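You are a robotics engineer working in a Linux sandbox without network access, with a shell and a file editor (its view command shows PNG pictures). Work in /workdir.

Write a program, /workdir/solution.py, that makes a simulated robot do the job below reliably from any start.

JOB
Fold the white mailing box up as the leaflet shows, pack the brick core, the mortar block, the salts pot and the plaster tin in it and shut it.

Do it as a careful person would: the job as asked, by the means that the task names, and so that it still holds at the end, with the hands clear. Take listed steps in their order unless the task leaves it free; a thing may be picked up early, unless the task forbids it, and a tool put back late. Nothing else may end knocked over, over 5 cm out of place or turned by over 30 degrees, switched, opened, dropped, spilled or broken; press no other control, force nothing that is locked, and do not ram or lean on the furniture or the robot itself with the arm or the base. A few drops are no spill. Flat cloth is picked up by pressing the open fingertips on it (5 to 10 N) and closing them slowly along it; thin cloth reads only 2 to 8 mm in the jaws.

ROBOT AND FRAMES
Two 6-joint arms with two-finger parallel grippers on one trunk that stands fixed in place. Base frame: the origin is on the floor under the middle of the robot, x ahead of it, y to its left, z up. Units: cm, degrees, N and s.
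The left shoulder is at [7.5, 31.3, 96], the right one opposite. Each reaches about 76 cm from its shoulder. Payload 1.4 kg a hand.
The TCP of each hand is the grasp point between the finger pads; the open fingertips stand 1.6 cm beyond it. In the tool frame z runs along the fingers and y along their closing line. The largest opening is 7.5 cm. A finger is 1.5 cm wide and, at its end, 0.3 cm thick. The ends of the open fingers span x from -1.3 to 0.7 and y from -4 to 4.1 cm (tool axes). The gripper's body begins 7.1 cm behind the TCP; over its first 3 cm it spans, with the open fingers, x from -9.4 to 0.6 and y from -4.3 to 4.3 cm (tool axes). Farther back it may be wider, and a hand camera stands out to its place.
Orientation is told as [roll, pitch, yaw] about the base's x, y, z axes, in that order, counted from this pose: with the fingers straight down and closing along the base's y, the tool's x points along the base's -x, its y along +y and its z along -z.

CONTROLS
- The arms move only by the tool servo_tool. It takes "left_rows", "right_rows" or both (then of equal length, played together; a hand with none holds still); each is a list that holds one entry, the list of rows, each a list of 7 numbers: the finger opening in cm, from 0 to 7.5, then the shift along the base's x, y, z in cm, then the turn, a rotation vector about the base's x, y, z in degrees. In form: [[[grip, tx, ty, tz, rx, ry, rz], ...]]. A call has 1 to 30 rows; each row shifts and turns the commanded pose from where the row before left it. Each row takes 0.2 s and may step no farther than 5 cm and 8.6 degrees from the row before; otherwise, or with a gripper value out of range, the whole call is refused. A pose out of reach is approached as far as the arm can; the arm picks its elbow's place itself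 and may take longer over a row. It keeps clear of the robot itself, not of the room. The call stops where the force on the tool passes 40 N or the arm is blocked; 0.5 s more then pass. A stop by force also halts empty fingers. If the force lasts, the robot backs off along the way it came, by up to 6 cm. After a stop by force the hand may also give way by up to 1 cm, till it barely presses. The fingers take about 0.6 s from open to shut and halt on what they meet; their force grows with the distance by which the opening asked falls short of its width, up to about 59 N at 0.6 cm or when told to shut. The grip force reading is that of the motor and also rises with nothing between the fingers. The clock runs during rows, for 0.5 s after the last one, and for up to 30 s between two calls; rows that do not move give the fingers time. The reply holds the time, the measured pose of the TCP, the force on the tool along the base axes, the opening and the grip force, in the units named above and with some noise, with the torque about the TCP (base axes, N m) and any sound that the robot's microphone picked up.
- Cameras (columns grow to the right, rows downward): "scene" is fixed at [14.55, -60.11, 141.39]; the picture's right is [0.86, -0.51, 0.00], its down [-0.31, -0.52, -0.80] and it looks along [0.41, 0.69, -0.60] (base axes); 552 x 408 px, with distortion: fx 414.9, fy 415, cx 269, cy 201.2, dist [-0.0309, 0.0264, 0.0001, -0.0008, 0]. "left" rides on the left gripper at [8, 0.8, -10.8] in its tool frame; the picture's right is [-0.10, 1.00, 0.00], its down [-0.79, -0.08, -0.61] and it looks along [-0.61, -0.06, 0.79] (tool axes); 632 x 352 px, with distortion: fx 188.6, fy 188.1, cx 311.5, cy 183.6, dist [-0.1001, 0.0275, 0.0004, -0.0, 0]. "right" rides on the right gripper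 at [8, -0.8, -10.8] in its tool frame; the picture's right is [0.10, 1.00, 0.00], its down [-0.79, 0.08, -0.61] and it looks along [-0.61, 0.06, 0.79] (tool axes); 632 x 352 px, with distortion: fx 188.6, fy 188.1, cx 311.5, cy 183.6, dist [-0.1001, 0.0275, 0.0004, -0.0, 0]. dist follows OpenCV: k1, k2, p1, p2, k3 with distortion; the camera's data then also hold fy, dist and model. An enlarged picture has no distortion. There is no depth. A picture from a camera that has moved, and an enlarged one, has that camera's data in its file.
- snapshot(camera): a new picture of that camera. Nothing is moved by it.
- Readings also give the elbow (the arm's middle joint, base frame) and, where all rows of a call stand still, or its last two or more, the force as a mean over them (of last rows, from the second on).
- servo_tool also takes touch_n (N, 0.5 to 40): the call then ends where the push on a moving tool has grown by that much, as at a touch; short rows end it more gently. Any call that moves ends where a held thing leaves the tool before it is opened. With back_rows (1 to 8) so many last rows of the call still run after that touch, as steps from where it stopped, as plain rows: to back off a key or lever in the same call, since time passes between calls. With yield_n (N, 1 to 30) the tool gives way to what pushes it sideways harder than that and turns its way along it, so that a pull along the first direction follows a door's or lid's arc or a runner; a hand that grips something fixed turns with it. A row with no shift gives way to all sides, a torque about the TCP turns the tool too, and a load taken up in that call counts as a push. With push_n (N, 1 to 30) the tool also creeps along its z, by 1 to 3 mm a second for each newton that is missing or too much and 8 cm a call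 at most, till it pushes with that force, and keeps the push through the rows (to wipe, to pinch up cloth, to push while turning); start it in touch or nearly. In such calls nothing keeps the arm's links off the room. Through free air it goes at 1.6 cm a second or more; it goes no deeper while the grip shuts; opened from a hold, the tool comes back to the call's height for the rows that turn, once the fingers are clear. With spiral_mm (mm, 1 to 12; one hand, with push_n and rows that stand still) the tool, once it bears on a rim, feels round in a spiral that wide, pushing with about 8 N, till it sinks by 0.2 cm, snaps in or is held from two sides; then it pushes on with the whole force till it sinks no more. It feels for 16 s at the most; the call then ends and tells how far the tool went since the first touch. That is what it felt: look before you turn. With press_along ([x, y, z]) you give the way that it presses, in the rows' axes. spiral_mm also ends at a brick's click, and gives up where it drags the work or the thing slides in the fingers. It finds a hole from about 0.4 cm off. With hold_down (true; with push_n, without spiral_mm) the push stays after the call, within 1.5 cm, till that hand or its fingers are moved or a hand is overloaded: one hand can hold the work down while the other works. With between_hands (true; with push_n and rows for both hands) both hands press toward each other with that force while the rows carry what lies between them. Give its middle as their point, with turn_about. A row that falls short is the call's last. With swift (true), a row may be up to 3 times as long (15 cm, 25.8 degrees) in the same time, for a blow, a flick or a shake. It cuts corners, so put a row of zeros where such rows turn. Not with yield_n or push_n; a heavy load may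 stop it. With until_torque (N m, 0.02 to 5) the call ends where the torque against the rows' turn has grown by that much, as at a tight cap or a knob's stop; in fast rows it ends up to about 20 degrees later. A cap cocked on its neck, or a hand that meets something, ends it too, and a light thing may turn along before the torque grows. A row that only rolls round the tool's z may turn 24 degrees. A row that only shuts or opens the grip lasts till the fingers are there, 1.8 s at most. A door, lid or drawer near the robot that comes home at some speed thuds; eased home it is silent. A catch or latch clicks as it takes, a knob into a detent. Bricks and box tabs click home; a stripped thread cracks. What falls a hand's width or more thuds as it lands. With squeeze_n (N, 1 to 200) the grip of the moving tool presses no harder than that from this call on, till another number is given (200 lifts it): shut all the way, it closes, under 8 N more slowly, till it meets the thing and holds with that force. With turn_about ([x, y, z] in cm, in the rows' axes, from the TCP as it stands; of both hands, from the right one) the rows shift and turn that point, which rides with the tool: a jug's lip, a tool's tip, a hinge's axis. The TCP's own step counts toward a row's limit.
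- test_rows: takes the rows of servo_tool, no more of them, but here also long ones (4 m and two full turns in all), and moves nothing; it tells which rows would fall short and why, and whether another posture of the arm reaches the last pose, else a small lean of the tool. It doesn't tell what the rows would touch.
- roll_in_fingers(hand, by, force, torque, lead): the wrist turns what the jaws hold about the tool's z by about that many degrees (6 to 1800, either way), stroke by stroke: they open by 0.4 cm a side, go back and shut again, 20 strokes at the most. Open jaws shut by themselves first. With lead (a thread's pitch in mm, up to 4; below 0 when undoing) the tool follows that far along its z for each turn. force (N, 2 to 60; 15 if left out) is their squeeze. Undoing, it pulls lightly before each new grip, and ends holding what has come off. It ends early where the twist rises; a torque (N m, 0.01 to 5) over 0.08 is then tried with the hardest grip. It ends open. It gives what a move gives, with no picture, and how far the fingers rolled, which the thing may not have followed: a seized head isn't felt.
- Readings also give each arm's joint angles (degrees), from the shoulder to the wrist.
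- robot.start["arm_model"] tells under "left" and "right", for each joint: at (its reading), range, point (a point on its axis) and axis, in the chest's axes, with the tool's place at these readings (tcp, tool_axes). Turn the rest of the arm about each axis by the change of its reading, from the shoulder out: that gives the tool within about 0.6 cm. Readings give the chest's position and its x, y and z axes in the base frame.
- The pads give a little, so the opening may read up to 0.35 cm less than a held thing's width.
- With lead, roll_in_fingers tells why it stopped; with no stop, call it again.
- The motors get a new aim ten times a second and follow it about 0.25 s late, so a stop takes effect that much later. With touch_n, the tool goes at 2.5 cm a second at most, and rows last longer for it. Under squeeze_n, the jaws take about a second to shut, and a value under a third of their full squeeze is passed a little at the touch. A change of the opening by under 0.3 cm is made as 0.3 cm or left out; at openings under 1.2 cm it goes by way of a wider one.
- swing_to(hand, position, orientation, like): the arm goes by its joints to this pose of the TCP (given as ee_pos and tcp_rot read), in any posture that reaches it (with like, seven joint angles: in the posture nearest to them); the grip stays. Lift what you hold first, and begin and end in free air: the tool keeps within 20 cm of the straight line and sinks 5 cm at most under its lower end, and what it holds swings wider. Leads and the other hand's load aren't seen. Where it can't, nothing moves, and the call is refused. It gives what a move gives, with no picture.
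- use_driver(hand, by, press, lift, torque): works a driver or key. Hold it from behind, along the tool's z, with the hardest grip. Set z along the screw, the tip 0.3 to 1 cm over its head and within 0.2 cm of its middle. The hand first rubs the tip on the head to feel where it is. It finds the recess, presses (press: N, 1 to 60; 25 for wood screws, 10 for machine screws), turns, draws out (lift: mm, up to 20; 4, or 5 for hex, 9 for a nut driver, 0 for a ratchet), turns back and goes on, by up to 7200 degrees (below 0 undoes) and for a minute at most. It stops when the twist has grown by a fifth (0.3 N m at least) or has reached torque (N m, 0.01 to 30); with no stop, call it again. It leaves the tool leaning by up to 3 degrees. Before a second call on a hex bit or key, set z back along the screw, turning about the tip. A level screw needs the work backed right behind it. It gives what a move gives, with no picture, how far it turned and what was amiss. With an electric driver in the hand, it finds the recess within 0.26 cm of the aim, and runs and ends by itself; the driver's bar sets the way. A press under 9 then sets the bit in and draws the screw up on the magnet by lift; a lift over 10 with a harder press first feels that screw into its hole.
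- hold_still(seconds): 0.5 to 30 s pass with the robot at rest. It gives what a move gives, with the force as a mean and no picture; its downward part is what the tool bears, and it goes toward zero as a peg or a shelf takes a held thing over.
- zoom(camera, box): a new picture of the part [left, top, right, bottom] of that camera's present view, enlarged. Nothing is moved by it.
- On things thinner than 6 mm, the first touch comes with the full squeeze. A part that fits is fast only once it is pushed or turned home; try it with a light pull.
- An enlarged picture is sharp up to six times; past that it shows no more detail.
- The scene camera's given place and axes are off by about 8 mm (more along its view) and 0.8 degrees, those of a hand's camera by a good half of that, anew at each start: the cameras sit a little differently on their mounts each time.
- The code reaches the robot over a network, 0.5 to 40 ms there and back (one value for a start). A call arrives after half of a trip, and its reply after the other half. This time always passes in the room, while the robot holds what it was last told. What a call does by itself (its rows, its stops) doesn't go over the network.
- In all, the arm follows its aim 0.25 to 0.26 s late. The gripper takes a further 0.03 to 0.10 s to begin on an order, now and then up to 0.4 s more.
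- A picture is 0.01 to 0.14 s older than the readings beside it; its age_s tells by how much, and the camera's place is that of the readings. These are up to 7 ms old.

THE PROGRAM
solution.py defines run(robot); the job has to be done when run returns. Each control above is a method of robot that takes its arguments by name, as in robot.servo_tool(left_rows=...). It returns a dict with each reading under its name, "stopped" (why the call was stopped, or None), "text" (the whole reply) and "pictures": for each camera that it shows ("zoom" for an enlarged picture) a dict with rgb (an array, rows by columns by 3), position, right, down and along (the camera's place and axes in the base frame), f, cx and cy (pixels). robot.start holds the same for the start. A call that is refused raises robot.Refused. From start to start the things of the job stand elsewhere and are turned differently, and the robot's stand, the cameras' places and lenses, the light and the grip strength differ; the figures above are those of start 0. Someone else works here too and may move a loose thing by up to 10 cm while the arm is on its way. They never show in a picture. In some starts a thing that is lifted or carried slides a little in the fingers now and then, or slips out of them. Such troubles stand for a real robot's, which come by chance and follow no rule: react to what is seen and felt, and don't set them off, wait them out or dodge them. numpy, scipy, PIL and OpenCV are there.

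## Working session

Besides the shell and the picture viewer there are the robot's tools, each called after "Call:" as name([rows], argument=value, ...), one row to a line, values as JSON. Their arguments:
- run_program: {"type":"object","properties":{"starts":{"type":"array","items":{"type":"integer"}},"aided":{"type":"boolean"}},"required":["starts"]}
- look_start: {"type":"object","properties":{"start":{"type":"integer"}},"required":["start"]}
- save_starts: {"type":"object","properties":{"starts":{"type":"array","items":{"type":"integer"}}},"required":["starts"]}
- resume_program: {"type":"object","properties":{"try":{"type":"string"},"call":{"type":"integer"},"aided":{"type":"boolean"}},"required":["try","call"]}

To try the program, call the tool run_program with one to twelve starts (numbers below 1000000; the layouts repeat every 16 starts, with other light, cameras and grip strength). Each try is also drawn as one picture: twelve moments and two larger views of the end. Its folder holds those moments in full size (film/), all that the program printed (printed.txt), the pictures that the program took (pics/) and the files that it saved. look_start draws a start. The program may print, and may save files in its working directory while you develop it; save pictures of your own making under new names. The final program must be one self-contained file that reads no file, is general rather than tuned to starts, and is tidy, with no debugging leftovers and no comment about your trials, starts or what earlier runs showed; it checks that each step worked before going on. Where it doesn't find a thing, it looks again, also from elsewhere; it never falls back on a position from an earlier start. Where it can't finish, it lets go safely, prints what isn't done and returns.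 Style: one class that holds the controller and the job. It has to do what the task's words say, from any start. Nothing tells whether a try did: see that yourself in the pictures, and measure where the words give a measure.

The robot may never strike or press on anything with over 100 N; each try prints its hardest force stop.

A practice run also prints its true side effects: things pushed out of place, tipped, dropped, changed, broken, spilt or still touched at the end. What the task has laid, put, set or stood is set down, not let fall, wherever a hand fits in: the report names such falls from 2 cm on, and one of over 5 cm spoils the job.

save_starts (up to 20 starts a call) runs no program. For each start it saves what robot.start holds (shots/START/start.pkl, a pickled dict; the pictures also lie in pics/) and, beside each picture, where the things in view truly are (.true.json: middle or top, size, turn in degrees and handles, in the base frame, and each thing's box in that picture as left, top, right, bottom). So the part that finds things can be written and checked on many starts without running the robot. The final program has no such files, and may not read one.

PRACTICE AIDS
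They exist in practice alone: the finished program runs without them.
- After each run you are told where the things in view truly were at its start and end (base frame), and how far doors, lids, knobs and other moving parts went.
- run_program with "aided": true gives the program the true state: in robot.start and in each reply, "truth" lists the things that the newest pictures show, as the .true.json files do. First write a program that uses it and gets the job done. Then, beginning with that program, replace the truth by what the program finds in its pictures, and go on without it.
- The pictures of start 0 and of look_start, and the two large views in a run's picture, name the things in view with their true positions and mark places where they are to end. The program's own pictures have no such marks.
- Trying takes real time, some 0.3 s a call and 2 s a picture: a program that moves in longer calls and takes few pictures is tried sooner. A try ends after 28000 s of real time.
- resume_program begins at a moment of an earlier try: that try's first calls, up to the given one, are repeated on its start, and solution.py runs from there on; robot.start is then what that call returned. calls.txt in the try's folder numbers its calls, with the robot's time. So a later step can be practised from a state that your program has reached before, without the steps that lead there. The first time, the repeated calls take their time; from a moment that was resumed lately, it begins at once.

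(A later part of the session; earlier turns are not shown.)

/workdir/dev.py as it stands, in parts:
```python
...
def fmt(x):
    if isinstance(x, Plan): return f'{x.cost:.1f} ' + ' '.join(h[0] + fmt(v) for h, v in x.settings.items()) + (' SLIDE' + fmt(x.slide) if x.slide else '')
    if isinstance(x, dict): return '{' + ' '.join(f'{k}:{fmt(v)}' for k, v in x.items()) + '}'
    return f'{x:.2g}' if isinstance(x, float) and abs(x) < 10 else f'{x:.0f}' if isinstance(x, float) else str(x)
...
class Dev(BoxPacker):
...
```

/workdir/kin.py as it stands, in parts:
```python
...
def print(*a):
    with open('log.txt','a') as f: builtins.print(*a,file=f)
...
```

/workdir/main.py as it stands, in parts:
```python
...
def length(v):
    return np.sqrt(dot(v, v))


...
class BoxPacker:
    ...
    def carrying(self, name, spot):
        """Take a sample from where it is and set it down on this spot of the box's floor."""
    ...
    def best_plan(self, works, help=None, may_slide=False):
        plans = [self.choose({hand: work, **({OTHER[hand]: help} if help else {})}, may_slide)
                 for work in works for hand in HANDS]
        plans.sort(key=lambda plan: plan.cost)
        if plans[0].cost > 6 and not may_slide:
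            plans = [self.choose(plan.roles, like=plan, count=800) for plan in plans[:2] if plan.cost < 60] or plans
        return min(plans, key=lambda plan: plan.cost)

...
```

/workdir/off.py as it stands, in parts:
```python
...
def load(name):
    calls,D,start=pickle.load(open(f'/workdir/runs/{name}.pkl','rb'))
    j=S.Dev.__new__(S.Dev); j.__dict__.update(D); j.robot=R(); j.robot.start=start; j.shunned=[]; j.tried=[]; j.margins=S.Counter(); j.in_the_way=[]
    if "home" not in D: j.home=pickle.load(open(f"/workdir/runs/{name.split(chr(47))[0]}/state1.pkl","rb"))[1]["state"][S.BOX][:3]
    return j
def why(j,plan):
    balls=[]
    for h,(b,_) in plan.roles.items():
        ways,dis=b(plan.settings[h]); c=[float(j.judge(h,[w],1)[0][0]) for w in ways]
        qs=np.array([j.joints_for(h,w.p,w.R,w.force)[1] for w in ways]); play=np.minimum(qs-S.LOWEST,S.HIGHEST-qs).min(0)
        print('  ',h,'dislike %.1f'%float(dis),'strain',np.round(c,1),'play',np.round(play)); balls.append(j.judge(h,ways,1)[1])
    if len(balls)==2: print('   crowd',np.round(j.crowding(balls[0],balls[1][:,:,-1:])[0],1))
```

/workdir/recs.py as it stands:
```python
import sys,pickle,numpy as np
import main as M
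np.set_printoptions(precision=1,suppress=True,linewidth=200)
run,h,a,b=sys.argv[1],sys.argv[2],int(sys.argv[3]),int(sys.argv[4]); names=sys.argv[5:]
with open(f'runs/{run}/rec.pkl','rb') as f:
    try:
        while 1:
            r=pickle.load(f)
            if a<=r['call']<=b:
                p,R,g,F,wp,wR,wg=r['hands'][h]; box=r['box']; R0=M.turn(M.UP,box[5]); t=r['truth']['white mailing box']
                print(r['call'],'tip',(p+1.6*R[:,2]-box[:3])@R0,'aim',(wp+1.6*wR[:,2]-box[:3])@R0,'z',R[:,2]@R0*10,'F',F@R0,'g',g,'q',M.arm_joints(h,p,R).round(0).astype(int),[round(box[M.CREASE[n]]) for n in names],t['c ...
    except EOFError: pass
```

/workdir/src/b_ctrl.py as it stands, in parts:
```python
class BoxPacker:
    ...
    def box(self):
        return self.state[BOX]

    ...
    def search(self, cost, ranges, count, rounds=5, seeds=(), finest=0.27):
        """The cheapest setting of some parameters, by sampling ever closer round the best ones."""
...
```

```bash
cd /workdir && awk '/pack mortar/,/pack salts/' runs/075_start133/log.txt | cut -c1-200 | head -70; sed -n 76,255p src/b_ctrl.py
```

```text
== 14 pack mortar block call 606 t=1163 cpu=300
 c606 plan 7.2 l{heading:40 lean:-50 turn:-46 u:-0.56 v:0.043}
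 c606 else 6.2 l{heading:40 lean:-50 turn:-43 u:0.48 v:-0.16} SLIDE{x:-8.7 y:14 turn:-11}
 c608 sample mortar block left 0.71 69.8,45.2,-33 true 69.9,46.1,148
   . c611 l z0.9 -0.3 0.2 -0.1 F 0.3 -0.1 0.6 g 7.33 | 
   . c615 l z2.5 -0.6 -0.0 -1.5 F -0.1 -0.0 1.1 g 4.05 | 
   . c620 l z3.4 -0.4 -0.3 2.4 F 4.7 -3.8 -7.0 g 4.03 | be-=94
   . c621 l z3.6 -0.3 -0.4 2.4 F 5.1 -4.2 -4.2 g 6.42 | 
   . c622 l z8.5 -0.2 0.0 -0.8 F -0.4 0.8 1.4 g 6.42 | be-=89
 c625 seen 487-65 all 487-65 
== 15 pack salts pot call 625 t=1208 cpu=321
    def call(self, control, **arguments):
        """Use one of the robot's controls, keep its readings and count the tabs that are heard to click home."""
        reply = getattr(self.robot, control)(**arguments)
        self.clicks += reply["text"].count("click")
        if "left_ee_pos" in reply:
            self.reading = reply
        return reply

    def take_up(self, hand, p, R):
        """Start counting from this commanded pose."""
        self.aim[hand] = p, R
        self.lead[hand] = np.zeros(6)
        gap = min(self.gap(hand), OPEN)
        self.now[hand] = Way(*self.true_pose(hand, arm_joints(hand, p, R)), gap)
        self.retreat[hand] = []

    def play_rows(self, aims, **options):
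        """Play (joint aim, opening) rows for one or both hands. Tells what went wrong, if anything."""
        rows, poses = {hand: [] for hand in aims}, {hand: [self.aim[hand]] for hand in aims}
        for i in range(max(map(len, aims.values()))):
            steps = {}
            for hand, wanted in aims.items():
                q, gap = wanted[min(i, len(wanted) - 1)]
                (p0, R0), (p1, R1) = poses[hand][-1], tool_pose(hand, q)
                steps[hand] = float(np.clip(gap, 0, OPEN)), p1 - p0, rotvec(R1 @ R0.T)
            parts = int(max(max(length(d) / 4.95, length(w) / 8.55) for _, d, w in steps.values())) + 1
            for hand, (gap, d, w) in steps.items():
                p, R = poses[hand][-1]
                rows[hand] += [[gap, *(d / parts).tolist(), *(w / parts).tolist()]] * parts
                poses[hand] += [(p + t * d, turn(w, t) @ R) for t in np.arange(1, parts + 1) / parts]
        for first in range(0, len(rows[hand]), 30):
            batch = {hand + "_rows": [each[first:first + 30]] for hand, each in rows.items()}
            self.call("servo_tool", **batch, **options)
            if self.reading["stopped"]:
                self.aim = {hand: self.read_pose(hand) for hand in HANDS}
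                return self.reading["stopped"]
            short = re.search(r"\(row (\d+): ([^;)]*)", self.reading["text"])
            last = first + (int(short[1]) if short else 30)
            self.aim.update({hand: each[min(last, len(each) - 1)] for hand, each in poses.items()})
            if short:
                return short[2]
        return None

    def send(self, aims, **options):
        meant = {hand: [(arm_joints(hand, *self.aim[hand]), self.now[hand].gap)] for hand in HANDS}
        trouble = self.play_rows(aims, **options)
        for _ in range(3):
            if trouble and "left the tool" in trouble and not any(self.held.values()):
                trouble = self.play_rows({**meant, **{hand: rows[-1:] for hand, rows in aims.items()}}, **options)
        if trouble:
            self.margins.update({limit: 0.8 for limit in ("other arm", "body", "blocked")
                                 if limit in trouble and self.margins[limit] < 2})
            self.recover()
            raise Setback(trouble)

    def recover(self):
        """After a stop the commanded poses are in doubt: stop pushing, let go, rise clear and set them anew."""
        self.held = {hand: name if name in SIZES and self.holds(hand) else None for hand, name in self.held.items()}
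        gaps = {hand: 0 if self.held[hand] else OPEN if self.gap(hand) > 0.5 else 2.5 for hand in HANDS}
        self.play_rows({hand: [(self.read_joints(hand), gaps[hand])] * 3 for hand in HANDS})
        for hand in sorted(HANDS, key=lambda hand: -self.read_pose(hand)[0][2]):
            p, R = self.read_pose(hand)
            back = unit(UP - R[:, 2]) * np.clip(TABLE + 16 - p[2], 0, 8)
            self.play_rows({hand: [(arm_joints(hand, p + t * back, R), gaps[hand]) for t in (0.25, 0.5, 0.75, 1)]})
            p, R = self.read_pose(hand)
            try:
                angles = Rotation.from_matrix(R @ DOWN).as_euler("xyz", degrees=True)
                self.call("swing_to", hand=hand, position=p.tolist(), orientation=angles.tolist(),
                          like=list(self.reading[hand + "_joint angles"]))
                self.take_up(hand, p, R)
            except self.robot.Refused:
                self.take_up(hand, *self.aim[hand])
            self.now[hand] = self.now[hand]._replace(gap=gaps[hand])

    def holds(self, hand):
        return self.gap(hand) > 2

    def with_lead(self, hand, q, aim, gaps):
        """Rows whose aims run ahead of the joints by what friction holds them back."""
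        rows = []
        for change, target, gap in zip(np.diff(q, axis=0), aim[1:], gaps[1:]):
            self.lead[hand] = np.clip(self.lead[hand] + 3 * change, -FRICTION, FRICTION)
            rows.append((target + self.lead[hand], gap))
        return rows

    def follow(self, paths, **options):
        """Take each hand through its ways on straight lines."""
        aims = {}
        for hand, ways in paths.items():
            dense = [self.now[hand]]
            for b in ways:
                a = dense[-1]
                w = rotvec(b.R @ a.R.T)
                count = int(max(length(b.p - a.p) / b.step, length(w) / min(2.5 * b.step + 1.5, 7),
                                length(b.force - a.force) / 3, abs(b.gap - a.gap) / (1.2 * b.step))) + 1
                dense += [Way(a.p + t * (b.p - a.p), turn(w, t) @ a.R, a.gap + t * (b.gap - a.gap),
                              a.force + t * (b.force - a.force)) for t in np.arange(1, count + 1) / count]
            p, R, gaps, force = (np.array([way[i] for way in dense]) for i in range(4))
            aims[hand] = self.with_lead(hand, *self.joints_for(hand, p, R, force), gaps)
            self.now[hand] = ways[-1]
        self.send(aims, **options)

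    def miss(self, hand):
        """How far the fingertips are from where they were sent."""
        way, q = self.now[hand], self.read_joints(hand)
        p, R = self.true_pose(hand, q - LINK_GIVE * joint_load(hand, q, way.force))
        return p + TIP * R[:, 2] - way.p - TIP * way.R[:, 2]

    def felt(self, hand):
        """The force with which the fingertips push, from how far the joints trail their aims."""
        q = self.read_joints(hand)
        trail = (arm_joints(hand, *self.aim[hand]) - self.lead[hand] - q) / FRICTION
        per_newton = joint_load(hand, q, np.eye(3)) * SERVO_GIVE / FRICTION
        return np.linalg.lstsq(per_newton.T, trail, rcond=None)[0]

    def bearable(self, hand, way):
        """The way with as much of its force as the hand can give from where it is."""
        shares = np.linspace(1, 0.3, 15)
        aims = self.joints_for(hand, way.p, way.R, times(shares, way.force))[1]
        lag = length(tool_pose(hand, aims)[0] - self.read_pose(hand)[0])
        return way._replace(force=way.force * shares[np.argmin(np.maximum(lag, MOST_LAG - self.margins["blocked"]))])

    def settle(self, hand, tolerance=0.12):
        """In free air, nudge the joints that friction has left short."""
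        way = self.now[hand]
        q = self.joints_for(hand, way.p, way.R)[0]
        for _ in range(4):
            if length(self.miss(hand)) < tolerance:
                return
            reading = self.read_joints(hand)
            error, strain = q - reading, arm_joints(hand, *self.aim[hand]) - reading
            push = np.sign(error) * np.clip(strain * np.sign(error), 0.8 * FRICTION, 1.8 * FRICTION)
            self.lead[hand] = np.where(np.abs(error) > 0.06, push, 0.5 * strain)
            self.send({hand: [(q + self.lead[hand], way.gap)] * 2})

    def travel(self, hand, way):
        """Go to a pose in free air, by the joints and round whatever is in the way."""
        caught = self.gap(hand) > self.now[hand].gap + 0.18 and self.reading[hand + "_grip_force"] > 15
        if caught and not self.held[hand]:
            self.note("snagged", hand, self.gap(hand), self.reading[hand + "_grip_force"])
            self.withdraw(hand)
        start = self.joints_for(hand, self.now[hand].p, self.now[hand].R)[0]
        goal = self.joints_for(hand, way.p, way.R)[0]
        gaps = self.now[hand].gap, way.gap
        t = np.linspace(0, 1, 20)

        def route(bends, t):
            bulges = np.stack([np.sin(np.pi * t) ** 0.8 * (1 - t), np.sin(np.pi * t) ** 0.8 * t], -1)
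            return start + times(t, goal - start) + 2 * np.nan_to_num(bulges) @ bends

        def cost(a):
            bends = np.stack(list(a.values()), -1).reshape(-1, 2, 6)
            q = route(bends, t)
            strain, balls = self.strain(hand, q, q, np.interp(t, (0, 1), gaps), [way._replace(box=None, touch=())])
            excess = sum(np.maximum(part - np.interp(t, (0, 0.2, 0.8, 1), (part[0, 0], 0, 0, part[0, -1])), 0)
                         for part in (strain, self.crowding(balls, self.present_balls(OTHER[hand]))))
            return excess.max(1) + 0.002 * length(bends).sum(1)

        ranges = {(i, j): (-r, r) for i in range(2) for j, r in enumerate((25, 35, 35, 40, 40, 30))}
        best = {name: np.zeros(1) for name in ranges}
        if cost(best)[0] > 0.45:
            shrunk = self.random.normal(size=(150, 12)) * np.linspace(0, 15, 150)[:, None]
            worst, best = self.search(cost, ranges, 150, seeds=shrunk)
            if worst > 1.6:
                raise Setback("no free way for the %s hand" % hand)
        bends = np.reshape(list(best.values()), (2, 6))
        fine = np.linspace(0, 1, 60)
        p, R = tool_pose(hand, route(bends, fine))
        rows = np.maximum(length(np.diff(p, axis=0)) / 4.2, length(rotvec(R[1:] @ inverse(R[:-1]))) / 7.5)
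        done = np.append(0, np.cumsum(rows + 1e-6))
        count = int(done[-1]) + 1
        marks = np.append(np.arange(count) / count, 1 - np.array([0.45, 0.15, 0]) / count) * done[-1]
        t = np.interp(marks, done, fine)
        q = route(bends, t)
        self.now[hand] = way
        self.send({hand: self.with_lead(hand, q, q, np.interp(t, (0, 1), gaps))},
                  squeeze_n=GENTLE if self.held[hand] in SIZES else FULL)

    # ------------------------------------------------------------ planning
```

```bash
cd /workdir && cat off.py; sed -n 255,425p src/b_ctrl.py; grep -h "pack " -A2 runs/07[45]_*/log.txt | grep " plan " | awk '{print $3}' | sort -n | tail -15 | tr '\n' ' '
```

```text
"""offline helpers: load a pickled job state"""
import os; os.environ['OMP_NUM_THREADS']=os.environ['OPENBLAS_NUM_THREADS']='1'
import sys,pickle,importlib.util,numpy as np
sp=importlib.util.spec_from_file_location('sol','/workdir/dev.py'); S=importlib.util.module_from_spec(sp); sys.modules['sol']=S; sp.loader.exec_module(S)
class R: calls=0
def load(name):
    calls,D,start=pickle.load(open(f'/workdir/runs/{name}.pkl','rb'))
    j=S.Dev.__new__(S.Dev); j.__dict__.update(D); j.robot=R(); j.robot.start=start; j.shunned=[]; j.tried=[]; j.margins=S.Counter(); j.in_the_way=[]
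    if "home" not in D: j.home=pickle.load(open(f"/workdir/runs/{name.split(chr(47))[0]}/state1.pkl","rb"))[1]["state"][S.BOX][:3]
    return j
def why(j,plan):
    balls=[]
    for h,(b,_) in plan.roles.items():
        ways,dis=b(plan.settings[h]); c=[float(j.judge(h,[w],1)[0][0]) for w in ways]
        qs=np.array([j.joints_for(h,w.p,w.R,w.force)[1] for w in ways]); play=np.minimum(qs-S.LOWEST,S.HIGHEST-qs).min(0)
        print('  ',h,'dislike %.1f'%float(dis),'strain',np.round(c,1),'play',np.round(play)); balls.append(j.judge(h,ways,1)[1])
    if len(balls)==2: print('   crowd',np.round(j.crowding(balls[0],balls[1][:,:,-1:])[0],1))

    @property
    def box(self):
        return self.state[BOX]

    def folded(self, **angles):
        """The state of the box with some creases at other angles."""
        box = self.box.copy()
        for name, angle in angles.items():
            box[CREASE[name]] = angle
        return box

    def present_balls(self, hand):
        way = self.now[hand]
        q, aim = self.joints_for(hand, way.p, way.R, way.force)
        return np.stack([self.balls(links, way.gap, BULK)
                         for links in (self.true_links(hand, q), arm_links(hand, aim))])[:, None, None]

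    def crowding(self, a, b):
        """How close the arms come, truly and as the controller sees them."""
        a, b = a.astype(np.float32), b.astype(np.float32)
        square = dot(a, a)[..., :, None] + dot(b, b)[..., None, :] - 2 * a @ inverse(b)
        radius = RADIUS[BULK].astype(np.float32)
        gap = (np.sqrt(np.abs(square)) - radius - radius[:, None]).min((0, -2, -1)) - self.margins["other arm"]
        return unease((gap - 1.2) / 1.2) + 3 * np.clip(1.6 - gap, 0, 2)

    def samples(self):
        """The middle of each sample whose place is known."""
        inside = {name: self.on_card("base", *spot) + 1.4 * UP for name, spot in self.packed.items()}
        return {**self.places, **inside}

    def leaflet_room(self, points):
        """How far points are from the leaflet, which leans back from its foot."""
        behind, aside, height = np.moveaxis((points - self.leaflet[1]) @ self.leaflet[0], -1, 0)
        lean, width, top = LEAFLET
        beyond = np.array([lean / top * height - behind - 0.5, np.abs(aside) - width - 0.5, height - top])
        return np.sqrt((np.maximum(beyond, 0) ** 2).sum(0)) + np.minimum(beyond.max(0), 0)

    def strain(self, hand, q, aim, gap, ways, slide=None):
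        """For each candidate and way, how near the arm comes to its limits and to the things."""
        balls = self.balls(self.true_links(hand, q), gap)
        commanded = arm_links(hand, aim)
        aimed = self.balls(commanded, gap, BULK)
        radius = RADIUS + 2.8 * (FROM_TIP < 1) * (self.held[hand] in SIZES)
        margin, scale = 0.15 + 0.05 * FROM_TIP, 0.25 + 0.05 * FROM_TIP
        z = balls[..., 2]
        play = np.minimum(np.minimum(aim, q) - LOWEST, HIGHEST - np.maximum(aim, q)).min(-1)
        total = unease(play / 4 - 0.3) + 4 * np.clip(1.5 - play, 0, 3)
        lag = length(commanded[0][..., 3, :] - tool_pose(hand, q)[0])
        total += unease((MOST_LAG - self.margins["blocked"] - lag) / 1.5)
        room = (trunk_room(aimed) - RADIUS[BULK]).min(-1) - self.margins["body"]
        total += unease(room / 1.2 - 1) + 3 * np.clip(0.6 - room, 0, 2)
        total += unease(((z - TABLE - RADIUS - margin) / scale)[..., FROM_TIP > 1.5].min(-1))
        total += unease(((self.leaflet_room(balls) - radius - margin) / scale).min(-1) - 0.5)
        for name, place in self.samples().items():
            beside = np.maximum(length(balls[..., :2] - place[:2]) - 2.6, 0)
            room = (np.hypot(beside, np.maximum(z - place[2] - 1.5, 0)) - radius - margin) / scale
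            total += unease(room.min(-1)) * [name not in way.touch for way in ways]
        near = LINK > 0
        points = balls[..., near, :]
        if slide:
            points = (points - slide[1][:, None, None]) @ slide[0][:, None]
        for i, way in enumerate(ways):
            column = slice(None) if len(ways) == 1 else slice(i, i + 1)
            R, origin = box_frames(self.box if way.box is None else way.box)
            slack = 9.0
            for k in CARD:
                low, high = BOUNDS[k]
                if R[k][2, 2] > 0.995 and origin[k][2] < TABLE + 1:
                    continue
                local = (points[:, column] - origin[k]) @ R[k]
                room = (length(local - np.clip(local, low, high)) - (radius + margin)[near]) / scale[near]
                if NAMES[k] in way.touch:
                    room = room[..., FROM_TIP[near] > 5 + (NAMES[k] in DOUBLE_WALL)]
                slack = np.minimum(slack, room.min(-1))
            total[:, column] += unease(slack)
        return total, np.stack([balls[..., BULK, :], aimed])

    def judge(self, hand, ways, count, slide=None):
        p, R, gap, force = (np.stack([np.broadcast_to(way[i], (count,) + shape) for way in ways], 1)
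                            for i, shape in enumerate([(3,), (3, 3), (), (3,)]))
        if slide:
            fixed = np.array([[way.fixed] for way in ways])
            turned, offset = np.where(fixed[..., None], np.eye(3), slide[0][:, None]), slide[1][:, None] * ~fixed
            p, R, force = apply(turned, p) + offset, turned @ R, apply(turned, force)
        strain, balls = self.strain(hand, *self.joints_for(hand, p, R, force), gap, ways, slide)
        off_table = unease(p[..., 0] - self.home[0] + 14) * ["base" in way.touch for way in ways]
        return (strain + off_table).max(1), balls

    def card_strain(self, box, slide):
        """How near the card comes to the robot and the leaflet, and how far it would push the loose samples."""
        points = edges_of(box)[::3] @ inverse(slide[0]) + slide[1][:, None]
        total = unease(2 * trunk_room(points).min(-1) - 2) + unease(2 * self.leaflet_room(points).min(-1))
        for place in self.places.values():
            total += 0.5 * unease(length(points - place).min(-1) - 2.6)
        return total

    def shove(self, shift, angle):
        """How far the card would push into the room round each loose sample as the box is shifted and turned."""
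        edges, around = edges_of(self.box), turn(UP, np.arange(0, 360, 15)) @ X
        extent = (edges[edges[:, 2] < TABLE + 3.3] @ around.T).max(0)
        shares = np.linspace(0, 1, 9)[:, None]
        R, offset = slid(self.box, times(shares, shift), shares * angle)
        apart = [(apply(inverse(R), place - offset) @ around.T - extent).max(-1) for place in self.places.values()]
        return [np.maximum(np.minimum(each[0], 3.6) - each.min(0), 0) for each in apart]

    def search(self, cost, ranges, count, rounds=5, seeds=(), finest=0.27):
        """The cheapest setting of some parameters, by sampling ever closer round the best ones."""
        def costs_of(settings):
            parts = np.array_split(settings, -(-len(settings) // 100))
            return np.concatenate([cost(dict(zip(ranges, part.T))) for part in parts])

        low, high = np.array(list(ranges.values()), float).T
        tried = self.random.uniform(low, high, (count, len(low)))
        tried[:len(seeds)] = np.reshape(seeds, (-1, len(low)))
        costs = costs_of(tried)
        for i in range(rounds - 1):
            keep = np.argsort(costs)[:max(4, int(24 * 0.1 ** (i / (rounds - 2))))]
            parents = tried[self.random.choice(keep, count)]
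            scatter = (high - low) * 0.16 * finest ** (i / (rounds - 2))
            fresh = np.clip(parents + self.random.normal(size=parents.shape) * scatter, low, high)
            tried = np.vstack([tried[keep], fresh])
            costs = np.append(costs[keep], costs_of(fresh))
        return costs.min(), dict(zip(ranges, tried[costs.argmin()]))

    def choose(self, roles, may_slide=False, like=None, count=200):
        """The best plan for {hand: (build, ranges)}. build(settings) gives the ways and a dislike for them."""
        def own(settings, owner):
            return {name: value for (whose, name), value in settings.items() if whose == owner}

        def cost(settings):
            size = len(next(iter(settings.values())))
            total, balls, boxes, moving, slide = 0, [], [self.box], [], None
            if may_slide:
                a = own(settings, "box")
                shift = vec(a["x"], a["y"], 0)
                slide = slid(self.box, shift, a["turn"])
                total = dot(shift, shift) / 200 + (a["turn"] / 35) ** 2 + 1.5 * sum(self.shove(shift, a["turn"]))
                total = total + self.card_strain(self.box, slid(self.box, shift / 2, a["turn"] / 2))
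            apart = [np.mean([((settings[key] - old[key]) / (np.ptp(ranges[key]) + 1e-3)) ** 2 for key in old], 0)
                     for old in self.shunned if set(old) <= set(ranges)]
            if apart:
                total = total + 2 * np.exp(-np.min(apart, 0) / 0.03)
            for hand, (build, _) in roles.items():
                ways, dislike = build(own(settings, hand))
                if len(ways) > 18:
                    some = np.linspace(5, len(ways) - 4, 12).round().astype(int)
                    ways = ways[:4] + [ways[i] for i in some] + ways[-3:]
                still = len(ways) < 5 and len(balls) > 0
                swept = [ways[-1]._replace(box=box) for box in moving[2:-2:2]] if still else []
                strain, filled = self.judge(hand, ways + swept, size, slide)
                total = total + strain + dislike
                balls.append(filled[:, :, [i for i, way in enumerate(ways) if not way.alone]])
                moving = [way.box for way in ways if way.box is not None]
                boxes += moving[::-3]
            if len(balls) == 2:
                worker, helper = balls
                if not still:
                    total = total + self.crowding(worker, helper).max(1)
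                else:
                    total = total + np.maximum(self.crowding(worker, helper[:, :, -1:]).max(1),
                                               self.crowding(worker[:, :, -1:], helper).max(1))
            return total + np.max([self.card_strain(box, slide or slid(box, NONE, [0])) for box in boxes], 0)

        ranges = {(hand, name): span for hand, (_, spans) in roles.items() for name, span in spans.items()}
        if may_slide:
            ranges.update({("box", "x"): (max(self.home[0] - 8 - self.box[0], -12), 12), ("box", "y"): (-14, 14),
                           ("box", "turn"): (0, 0) if self.flat() else (-65, 65)})
        seeds = [[like.settings[hand][name] for hand, name in ranges]] if like else ()
        worst, best = self.search(cost, ranges, count, 9 if may_slide else 5, seeds)
        return Plan(worst, roles, {hand: own(best, hand) for hand in roles}, own(best, "box"))
2.2 2.2 2.3 2.3 2.4 2.5 2.5 2.6 2.7 3.3 3.4 4.7 5.3 5.7 7.2 
```

```bash
cd /workdir && cat > _a.py <<'E'
from off import *
j=load('075_start133/state14'); S.Dev.note=lambda s,*a:None
print(j.box[:6].round(1), j.places, j.packed, S.SPOTS)
free=[spot for spot in S.SPOTS if all(S.length(spot-o)>3 for o in j.packed.values())]
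for k in range(2):
    plan=j.best_plan([j.carrying('mortar block',s) for s in free]); print(S.fmt(plan)); why(j,plan)
E
python _a.py; python recs.py 075_start133 left 611 622 'back ear-' 'back ear+' back| cut -c1-200;  grep -h "pack " -A2 runs/07[345]_*/log.txt | grep " plan " | awk '$3>3' | cut -c1-120
```

```text
[54.5 -7.7 74.1 -0.   0.  22.8] {'mortar block': array([70.65, 45.49, 75.4 ]), 'salts pot': array([ 68.18, -27.86,  75.5 ]), 'plaster tin': array([ 52.56, -27.46,  75.3 ])} {'brick core': array([-2.75, -1.47])} [[-5.8  3. ]
 [-2.2 -1.8]
 [ 2.2  3. ]
 [ 5.8 -1.8]]
7.2 l{heading:40 lean:-50 turn:-46 u:-0.56 v:0.043}
   left dislike 2.4 strain [0.  2.  2.  1.  0.5 3.4 4.8 0.7] play [109.  35.   2.  55.  62.  94.]
7.8 l{heading:38 lean:-50 turn:-44 u:0.061 v:0.25}
   left dislike 2.7 strain [0.  1.6 1.6 0.5 0.6 3.8 5.2 0.9] play [110.  36.   2.  54.  63.  95.]
611 tip [35.4 43.4  0.6] aim [35.7 43.1  0.8] z [ 7.2  2.2 -6.6] F [ 0.3 -0.1  0.6] g 7.33 q [  9  75  46  14  23 -21] [88, 88, 27] [54.5, -7.0] 24.0 0
612 tip [35.8 43.2  0.5] aim [35.7 43.1  0.8] z [ 7.3  2.2 -6.5] F [0.3 0.  0.1] g 7.33 q [  9  76  45  14  23 -21] [88, 88, 27] [54.5, -7.0] 24.0 0
613 tip [35.9 43.   0.8] aim [35.7 43.1  0.8] z [ 7.4  2.2 -6.4] F [ 0.   0.1 -0.1] g 7.33 q [  9  76  45  13  23 -21] [88, 88, 27] [54.5, -7.0] 24.0 0
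614 tip [35.6 43.1  0.5] aim [35.7 43.1  0.8] z [ 7.3  2.2 -6.5] F [-0.6  0.1  0.6] g 4.05 q [  9  75  47  13  23 -21] [88, 88, 27] [54.5, -7.0] 24.0 0
615 tip [35.1 43.1  2.3] aim [35.7 43.1  3.8] z [ 7.1  2.3 -6.7] F [-0.1 -0.   1.1] g 4.05 q [  9  73  46  18  23 -21] [88, 88, 27] [54.5, -7.0] 24.0 0
616 tip [ 6.1 -2.   7.6] aim [ 6.3 -2.4  8.1] z [ 6.5 -3.7 -6.6] F [-0.3  0.5  1.6] g 4.03 q [-39  70  41  26  24 -23] [88, 88, 27] [54.5, -7.0] 24.0 0
620 tip [ 5.9 -2.6  3.6] aim [ 6.3 -2.4  1.1] z [ 6.5 -3.9 -6.5] F [ 4.7 -3.8 -7. ] g 4.03 q [-39  73  43  19  23 -22] [94, 88, 27] [54.5, -7.0] 24.0 0
621 tip [ 5.9 -2.7  3.6] aim [ 6.3 -2.4  1.1] z [ 6.5 -3.9 -6.5] F [ 5.1 -4.2 -4.2] g 6.42 q [-39  74  42  19  23 -22] [95, 88, 27] [54.5, -7.0] 24.0 0
622 tip [ 6.1 -2.3  8.2] aim [ 6.3 -2.4  9.1] z [ 6.5 -3.8 -6.6] F [-0.4  0.8  1.4] g 6.42 q [-39  70  39  27  24 -22] [89, 88, 27] [54.5, -7.0] 24.0 0
 c729 plan 4.0 r{heading:18 lean:-23 turn:21 u:0.35 v:-0.22}
 c738 plan 3.7 l{heading:28 lean:-40 turn:-32 u:0.47 v:0.5}
 c680 plan 5.7 l{heading:-9.5 lean:-50 turn:24 u:-0.52 v:0.76}
 c593 plan 3.4 l{heading:-4.5 lean:-39 turn:2.2 u:-0.42 v:-0.013}
 c760 plan 4.7 r{heading:-76 lean:-40 turn:104 u:0.52 v:0.23}
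 c815 plan 5.3 l{heading:-69 lean:-46 turn:57 u:0.37 v:-0.078}
 c606 plan 7.2 l{heading:40 lean:-50 turn:-46 u:-0.56 v:0.043}
 c625 plan 3.3 r{heading:15 lean:-33 turn:-16 u:0.16 v:0.36}
```

```bash
cd /workdir; ls shots | head -30; python - <<'E'
import json,glob
for s in range(16):
    f=glob.glob(f'shots/{s}/pics/*scene.true.json')+glob.glob(f'shots/{s}/*scene.true.json')
    if not f: continue
    t=json.load(open(f[0])); L=t if isinstance(t,list) else t.get('things',t)
    if s==0: print(str(L)[:600])
    try: print(s,[(x['name'][:6],[round(v) for v in (x.get('centre') or x.get('middle'))[:2]]) for x in L if (x.get('centre') or x.get('middle')) and x['name'][:5] in ('brick','morta','salts','plast','white')])
    except Exception as e: print(e)
E
```

```text
0
1
10
11
12
13
14
15
2
3
4
5
6
7
8
9
[{'name': 'white mailing box', 'centre': [47.0, 8.0, 74.1], 'size': [20.3, 15.3, 0.3], 'yaw': 15.0, 'tilt': 0, 'foot_top_z': [74.0, 74.3], 'box': [186, 203, 291, 274]}, {'name': 'brick core', 'centre': [72.1, 39.1, 75.4], 'size': [4.4, 4.4, 2.9], 'yaw': 20.0, 'tilt': 0, 'foot_top_z': [74.0, 76.9], 'box': [256, 141, 271, 156]}, {'name': 'white mailing box inside', 'top': [46.9, 8.2, 74.3], 'size': [17.6, 11.6], 'yaw': 15.0}, {'name': 'mortar block', 'centre': [63.8, 52.3, 75.4], 'size': [4.0, 4.0, 2.8], 'yaw': -166.0, 'tilt': 0, 'foot_top_z': [74.0, 76.8], 'box': [214, 130, 231, 145]}, {'name':
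0 [('white ', [47, 8]), ('brick ', [72, 39]), ('mortar', [64, 52]), ('salts ', [64, -24]), ('plaste', [46, -28]), ('white ', [37, -5]), ('white ', [34, 5]), ('white ', [39, 37]), ('white ', [30, 25]), ('white ', [32, 15]), ('white ', [50, -2]), ('white ', [50, -5]), ('white ', [51, -8]), ('white ', [42, 28]), ('white ', [44, 18])]
1 [('white ', [43, -2]), ('brick ', [46, 30]), ('mortar', [51, 42]), ('salts ', [40, -48]), ('plaste', [31, -33]), ('white ', [35, 16]), ('white ', [24, 12]), ('white ', [39, 7]), ('white ', [27, 2]), ('white ', [31, 25]), ('white ', [46, 22]), ('white ', [35, -17]), ('white ', [31, -7]), ('white ', [51, 12]), ('white ', [47, -12])]
2 [('white ', [36, -2]), ('brick ', [36, 33]), ('mortar', [45, 26]), ('salts ', [28, -32]), ('plaste', [47, -45]), ('white ', [31, 7]), ('white ', [26, 15]), ('white ', [42, 13]), ('white ', [36, 21]), ('white ', [19, 0]), ('white ', [15, 10]), ('white ', [21, 24]), ('white ', [47, 4]), ('white ', [29, -18]), ('white ', [24, -9])]
3 [('white ', [50, 3]), ('brick ', [59, 38]), ('mortar', [36, 22]), ('salts ', [39, -25]), ('plaste', [62, -42]), ('white ', [42, -11]), ('white ', [44, -8]), ('white ', [34, 1]), ('white ', [45, -6]), ('white ', [39, 10]), ('white ', [44, 19]), ('white ', [56, -12]), ('white ', [50, 27]), ('white ', [55, 12]), ('white ', [61, -3])]
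4 [('white ', [39, 6]), ('brick ', [36, 40]), ('mortar', [25, 44]), ('salts ', [56, -30]), ('plaste', [38, -29]), ('white ', [29, 19]), ('white ', [33, 28]), ('white ', [42, 16]), ('white ', [44, 25]), ('white ', [26, 9]), ('white ', [24, -1]), ('white ', [36, -8]), ('white ', [35, -10]), ('white ', [46, 34]), ('white ', [36, -5])]
5 [('white ', [53, 9]), ('brick ', [49, 48]), ('mortar', [70, 46]), ('salts ', [68, -27]), ('plaste', [53, -28]), ('white ', [35, 24]), ('white ', [37, 14]), ('white ', [44, -5]), ('white ', [46, 28]), ('white ', [49, 19]), ('white ', [41, 5]), ('white ', [43, 37]), ('white ', [57, 32]), ('white ', [57, -4]), ('white ', [56, -1])]
6 [('white ', [51, 4]), ('brick ', [32, 38]), ('mortar', [52, 43]), ('salts ', [41, -32]), ('plaste', [66, -31]), ('white ', [44, -11]), ('white ', [40, -2]), ('white ', [31, 17]), ('white ', [35, 7]), ('white ', [42, 22]), ('white ', [38, 30]), ('white ', [56, -6]), ('white ', [46, 13]), ('white ', [57, -8]), ('white ', [58, -11])]
7 [('white ', [39, 1]), ('brick ', [50, 40]), ('mortar', [50, 50]), ('salts ', [42, -36]), ('plaste', [36, -26]), ('white ', [26, -8]), ('white ', [26, 2]), ('white ', [38, -9]), ('white ', [38, -12]), ('white ', [38, -15]), ('white ', [27, 12]), ('white ', [41, 31]), ('white ', [40, 12]), ('white ', [51, -10]), ('white ', [52, 0])]
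8 [('white ', [34, -4]), ('brick ', [30, 45]), ('mortar', [29, 33]), ('salts ', [46, -28]), ('plaste', [37, -36]), ('white ', [34, -15]), ('white ', [36, 16]), ('white ', [34, -18]), ('white ', [35, 6]), ('white ', [24, 17]), ('white ', [33, -21]), ('white ', [21, -14]), ('white ', [22, 7]), ('white ', [22, -3]), ('white ', [37, 25])]
9 [('white ', [35, -6]), ('brick ', [31, 33]), ('mortar', [54, 33]), ('salts ', [45, -38]), ('plaste', [28, -36]), ('white ', [42, -17]), ('white ', [44, -20]), ('white ', [30, -22]), ('white ', [41, -15]), ('white ', [29, 2]), ('white ', [23, 10]), ('white ', [24, -14]), ('white ', [13, 4]), ('white ', [18, -5]), ('white ', [33, 18])]
10 [('white ', [47, 11]), ('brick ', [31, 35]), ('mortar', [44, 47]), ('salts ', [48, -23]), ('plaste', [31, -33]), ('white ', [26, -1]), ('white ', [42, 26]), ('white ', [36, 18]), ('white ', [36, -7]), ('white ', [31, -15]), ('white ', [31, 9]), ('white ', [42, 2]), ('white ', [53, 20]), ('white ', [54, 22]), ('white ', [46, -13])]
11 [('white ', [45, 6]), ('brick ', [54, 43]), ('mortar', [47, 49]), ('salts ', [45, -22]), ('plaste', [33, -27]), ('white ', [37, 20]), ('white ', [29, 1]), ('white ', [33, 11]), ('white ', [38, -10]), ('white ', [39, -7]), ('white ', [41, -4]), ('white ', [42, 29]), ('white ', [49, 15]), ('white ', [53, 24]), ('white ', [52, -9])]
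12 [('white ', [45, -1]), ('brick ', [41, 48]), ('mortar', [62, 46]), ('salts ', [59, -26]), ('plaste', [33, -27]), ('white ', [33, -6]), ('white ', [37, -15]), ('white ', [29, 4]), ('white ', [49, -10]), ('white ', [50, -13]), ('white ', [26, 14]), ('white ', [37, 18]), ('white ', [51, -16]), ('white ', [33, 27]), ('white ', [41, 9])]
13 [('white ', [40, 9]), ('brick ', [25, 36]), ('mortar', [45, 44]), ('salts ', [51, -18]), ('plaste', [32, -20]), ('white ', [34, 32]), ('white ', [25, 2]), ('white ', [36, -7]), ('white ', [37, -4]), ('white ', [45, 29]), ('white ', [30, 22]), ('white ', [37, -1]), ('white ', [47, 38]), ('white ', [42, 19]), ('white ', [27, 12])]
14 [('white ', [50, -4]), ('brick ', [45, 39]), ('mortar', [36, 45]), ('salts ', [48, -34]), ('plaste', [57, -37]), ('white ', [38, 23]), ('white ', [42, 15]), ('white ', [31, 10]), ('white ', [46, 5]), ('white ', [53, 19]), ('white ', [34, 0]), ('white ', [38, -9]), ('white ', [42, -19]), ('white ', [58, 10]), ('white ', [54, -14])]
15 [('white ', [44, -9]), ('brick ', [48, 28]), ('mortar', [30, 31]), ('salts ', [38, -32]), ('plaste', [52, -37]), ('white ', [23, 3]), ('white ', [33, 8]), ('white ', [28, 16]), ('white ', [27, -7]), ('white ', [38, 0]), ('white ', [43, 15]), ('white ', [32, -16]), ('white ', [49, 6]), ('white ', [55, -2]), ('white ', [38, -24])]
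```

View /workdir/runs/075_start133/film/00_0s.png

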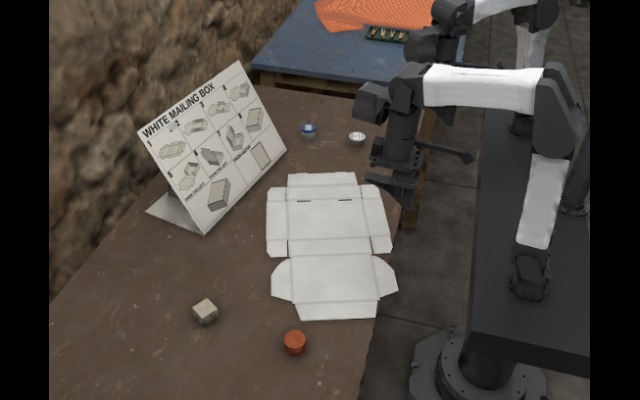

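```bash
cd /workdir && cat > _a.py <<'E'
import sys,pickle,numpy as np,glob,re
import main as M
out=[]
for d in sorted(glob.glob('runs/07[345]_*')):
    if not glob.glob(d+'/rec.pkl'): continue
    R=[]
    with open(d+'/rec.pkl','rb') as f:
        try:
            while 1: R.append(pickle.load(f))
        except EOFError: pass
    log=open(d+'/log.txt').read(); m=re.search(r'== \d+ pack [a-z ]+ call (\d+)',log)
    if not m: continue
    for r in R:
        if r['call']<int(m.group(1)): continue
        for h in M.HANDS:
            p,Rr,g,F,wp,wR,wg=r['hands'][h]
            if wg==0 and g>3 and wp[2]<76.5 and M.length((wp-r['box'][:3])[:2])<9: out.append((round((p-wp)[2],1),d[5:],r['call']))
out.sort(); print(len(out),[o[0] for o in out]); print(out[-5:])
E
python _a.py; sed -n 1,28p src/b_ctrl.py; grep -n "in_the_way" src/*.py off.py
```

```text
128 [np.float64(-0.4), np.float64(-0.4), np.float64(-0.3), np.float64(-0.3), np.float64(-0.3), np.float64(-0.3), np.float64(-0.3), np.float64(-0.3), np.float64(-0.3), np.float64(-0.3), np.float64(-0.3), np.float64(-0.3), np.float64(-0.2), np.float64(-0.2), np.float64(-0.2), np.float64(-0.2), np.float64(-0.2), np.float64(-0.2), np.float64(-0.2), np.float64(-0.2), np.float64(-0.2), np.float64(-0.2), np.float64(-0.2), np.float64(-0.2), np.float64(-0.2), np.float64(-0.2), np.float64(-0.2), np.float64(-0.2), np.float64(-0.2), np.float64(-0.2), np.float64(-0.2), np.float64(-0.2), np.float64(-0.2), np.float64(-0.2), np.float64(-0.1), np.float64(-0.1), np.float64(-0.1), np.float64(-0.1), np.float64(-0.1), np.float64(-0.1), np.float64(-0.1), np.float64(-0.1), np.float64(-0.1), np.float64(-0.1), np.float64(-0.1), np.float64(-0.1), np.float64(-0.1), np.float64(-0.1), np.float64(-0.1), np.float64(-0.1), np.float64(-0.1), np.float64(-0.1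), np.float64(-0.0), np.float64(0.0), np.float64(-0.0), np.float64(0.0), np.float64(-0.0), np.float64(-0.0), np.float64(0.0), np.float64(0.0), np.float64(0.0), np.float64(-0.0), np.float64(0.0), np.float64(0.0), np.float64(0.0), np.float64(-0.0), np.float64(0.0), np.float64(0.0), np.float64(0.0), np.float64(-0.0), np.float64(-0.0), np.float64(0.0), np.float64(0.0), np.float64(-0.0), np.float64(-0.0), np.float64(0.0), np.float64(0.0), np.float64(-0.0), np.float64(0.0), np.float64(-0.0), np.float64(-0.0), np.float64(0.0), np.float64(0.0), np.float64(-0.0), np.float64(-0.0), np.float64(0.0), np.float64(0.1), np.float64(0.1), np.float64(0.1), np.float64(0.1), np.float64(0.1), np.float64(0.1), np.float64(0.1), np.float64(0.1), np.float64(0.1), np.float64(0.1), np.float64(0.1), np.float64(0.1), np.float64(0.1), np.float64(0.1), np.float64(0.1), np.float64(0.1), np.float64(0.1), np.float64(0.1), np.float64(0.1), np.float64(0.2), np.float64(0.2), np.float64(0.2), np.float64(0.2), np.float64(0.2), np.float64(0.2), np.float64(0.2), np.float64(0.2), np.float64(0.2), np.float64(0.2), np.float64(0.2), np.float64(0.3), np.float64(0.3), np.float64(0.3), np.float64(0.3), np.float64(0.3), np.float64(0.3), np.float64(0.4), np.float64(0.4), np.float64(0.5), np.float64(0.7), np.float64(2.3), np.float64(2.5)]
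[(np.float64(0.4), '075_start136', 753), (np.float64(0.5), '073_start96', 862), (np.float64(0.7), '074_start118', 588), (np.float64(2.3), '075_start134', 584), (np.float64(2.5), '075_start133', 620)]

class BoxPacker:
    """Moves the arms, keeps track of the box and does the job."""

    def __init__(self, robot):
        self.robot = robot
        self.reading = robot.start
        self.random = np.random.default_rng(0)
        self.state = np.zeros(BOX.stop)
        self.state[:44] = ARM_MEAN * 2
        self.state[BOX][:3] = 45, 0, TABLE + HALF
        self.spread = np.diag(np.square(ARM_SPREAD * 2 + [0.8] * 6 + [0.01] * (6 + len(NAMES))))
        self.aim, self.lead, self.now, self.camera_mount = {}, {}, {}, {}
        self.retreat = {hand: [] for hand in HANDS}
        self.held = {hand: None for hand in HANDS}
        self.places, self.headings, self.packed, self.in_the_way = {}, {}, {}, []
        self.leaflet, self.table_hues = (np.eye(3), 100 * X), {camera: [] for camera in CAMERAS}
        self.home, self.load = NONE, None
        self.clicks, self.trouble = 0, None
        self.tries, self.passed, self.plans = Counter(), set(), {}
        self.margins, self.tried, self.shunned = Counter(), [], []
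        for hand in HANDS:
            p, R = self.read_pose(hand)
            eye, view = stated_pose(robot.start["pictures"][hand])
            self.camera_mount[hand] = R.T @ (eye - p), R.T @ view
            self.take_up(hand, p, R)

    # ------------------------------------------------------------ arm model
src/b_ctrl.py:16:        self.places, self.headings, self.packed, self.in_the_way = {}, {}, {}, []
src/e_job.py:52:            self.in_the_way = [name for name, depth in zip(places, self.shove(vec(x, y, 0), angle)) if depth > 0.7]
src/e_job.py:53:        if self.in_the_way:
src/e_job.py:419:        self.in_the_way.remove(name)
src/e_job.py:466:        steps = [("clear_away", name) for name in self.in_the_way]
off.py:8:    j=S.Dev.__new__(S.Dev); j.__dict__.update(D); j.robot=R(); j.robot.start=start; j.shunned=[]; j.tried=[]; j.margins=S.Counter(); j.in_the_way=[]
```

```bash
cd /workdir && awk '/pack brick/,/shut lid/' runs/075_start134/log.txt | cut -c1-200 | head -40; python recs.py 075_start134 left 578 587 'back ear-' 'back ear+' back| cut -c1-200;python recs.py 075_start134 right 578 587 'back ear-' 'back ear+' back| cut -c1-200
```

```text
== 14 pack brick core call 554 t=1084 cpu=293
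 c554 plan 1.2 l{heading:-40 lean:-37 turn:20 u:-0.18 v:0.24}
 c557 sample brick core left 0.82 31.5,38.2,-16 true 31.9,38.5,-84
   . c561 l z0.6 -0.2 0.0 -0.1 F 0.2 -0.1 0.5 g 7.42 | back=27
   . c563 l z3.7 -0.2 0.1 -0.0 F 1.1 -0.5 -1.0 g 4.29 | 
   . c568 l z0.8 -0.4 0.5 0.0 F 0.7 -0.6 -3.1 g 4.32 | 
   . c569 l z1.0 -0.1 0.1 -0.1 F -0.6 0.6 0.8 g 5.86 | 
 c573 seen 352-27 all 352-27 
== 15 pack mortar block call 573 t=1123 cpu=303
 c573 plan 2.5 l{heading:88 lean:-22 turn:-120 u:0.51 v:-0.05}
 c575 sample mortar block left 0.77 51.3,42.8,3 true 52.0,43.0,3
   . c577 l z0.5 -0.1 0.1 -0.1 F -0.4 -0.1 1.7 g 7.34 | 
   . c579 l z3.3 -0.2 0.1 -0.2 F -0.2 -0.1 1.7 g 3.97 | 
   . c584 l z2.7 -0.2 0.0 2.1 F 2.2 -2.5 -8.9 g 3.97 | 
   . c585 l z1.1 -0.2 -0.0 0.3 F 0.2 0.1 -0.1 g 5.71 | 
 c589 seen 428-19 all 428-19 
== 16 pack salts pot call 589 t=1154 cpu=312
 c589 plan 0.3 r{heading:51 lean:-17 turn:5.7 u:0.17 v:0.13}
 c592 sample salts pot right 0.81 40.8,-32.1,32 true 41.3,-32.2,2
   . c594 r z0.4 -0.1 -0.0 -0.0 F 0.1 0.0 0.1 g 7.42 | 
   . c596 r z3.4 -0.1 0.0 -0.0 F 0.2 0.1 0.0 g 4.15 | 
   . c601 r z0.4 -0.5 -0.1 -0.2 F 0.4 0.3 -2.8 g 4.15 | 
   . c602 r z0.5 -0.4 -0.1 -0.3 F 0.3 0.3 0.4 g 5.77 | 
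 c606 seen 531-44 all 531-44 
== 17 pack plaster tin call 606 t=1185 cpu=318
 c606 plan 1.7 r{heading:-2.4 lean:-31 turn:-3.2 u:0.23 v:0.18}
 c608 sample plaster tin right 0.56 65.5,-30.8,-40 true 66.3,-30.6,-144
   . c610 r z0.6 -0.2 0.1 0.0 F -0.3 -0.1 0.7 g 7.28 | 
   . c613 r z2.6 -0.4 -0.0 -1.0 F 0.8 -0.1 -0.1 g 5.05 | 
   . c618 r z0.5 -0.7 -0.5 -0.2 F 1.1 0.4 -3.6 g 5.05 | 
   . c619 r z0.7 -0.3 -0.5 -0.2 F 0.3 0.4 0.3 g 6.58 | 
 c623 seen 522-31 all 522-31 
== 18 shut lid call 623 t=1208 cpu=323
578 tip [10.6 54.   0.1] aim [10.9 53.9  0.4] z [ 0.3  3.6 -9.3] F [-0.3 -0.1  1.7] g 3.97 q [ 14  55  74  48  21 -83] [88, 88, 27] [52.3, -11.4] 12.0 0
579 tip [10.6 54.   3.1] aim [10.9 53.9  3.4] z [ 0.3  3.6 -9.3] F [-0.2 -0.1  1.7] g 3.97 q [ 14  52  72  53  21 -83] [88, 88, 27] [52.3, -11.4] 12.0 0
580 tip [-5.2  3.   7.2] aim [-5.   2.7  7.7] z [ 2.5 -2.6 -9.4] F [-0.2  0.5  1.7] g 3.94 q [-45  67  35  58   4 -11] [88, 88, 27] [52.3, -11.4] 12.0 0
584 tip [-5.1  2.7  2.9] aim [-5.   2.7  0.7] z [ 2.5 -2.7 -9.3] F [ 2.2 -2.5 -8.9] g 3.97 q [-45  68  44  47   4 -11] [88, 88, 27] [52.3, -11.4] 12.0 0
585 tip [-5.2  2.7  1. ] aim [-5.   2.7  0.7] z [ 2.5 -2.7 -9.3] F [ 0.2  0.1 -0.1] g 5.71 q [-45  69  45  44   4 -11] [88, 88, 27] [52.3, -11.4] 12.0 0
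586 tip [-5.   2.6  8.7] aim [-5.   2.7  8.7] z [ 2.5 -2.7 -9.3] F [-0.1  0.4  0.5] g 5.71 q [-45  68  31  60   4 -11] [88, 88, 27] [52.3, -11.4] 12.0 0
578 tip [-47.4 -31.3  24.4] aim [-47.3 -31.5  24.3] z [ -0.1   0.  -10. ] F [ 0.2 -0.1 -0.9] g 4.03 q [-75   0  99  80   0   1] [88, 88, 27] [52.3, -11.4] 12.0 0
579 tip [-47.5 -31.3  24.4] aim [-47.3 -31.5  24.3] z [ -0.1   0.  -10. ] F [ 0.2 -0.1 -0.9] g 4.03 q [-75   0 100  80   0   1] [88, 88, 27] [52.3, -11.4] 12.0 0
580 tip [-47.5 -31.3  24.4] aim [-47.3 -31.5  24.3] z [ -0.1   0.  -10. ] F [ 0.2 -0.1 -0.6] g 4.03 q [-75   0 100  80   0   1] [88, 88, 27] [52.3, -11.4] 12.0 0
584 tip [-47.5 -31.2  24.4] aim [-47.4 -31.4  24.3] z [ -0.1   0.  -10. ] F [ 0.2 -0.2 -0.5] g 4.03 q [-75   0 100  80   0   1] [88, 88, 27] [52.3, -11.4] 12.0 0
585 tip [-47.5 -31.2  24.4] aim [-47.4 -31.4  24.3] z [ -0.1   0.  -10. ] F [ 0.2 -0.2 -0.5] g 4.03 q [-75   0 100  80   0   1] [88, 88, 27] [52.3, -11.4] 12.0 0
586 tip [-47.5 -31.2  24.4] aim [-47.4 -31.4  24.3] z [ -0.1   0.  -10. ] F [ 0.2 -0.2 -0.5] g 4.03 q [-75   0 100  80   0   1] [88, 88, 27] [52.3, -11.4] 12.0 0
```

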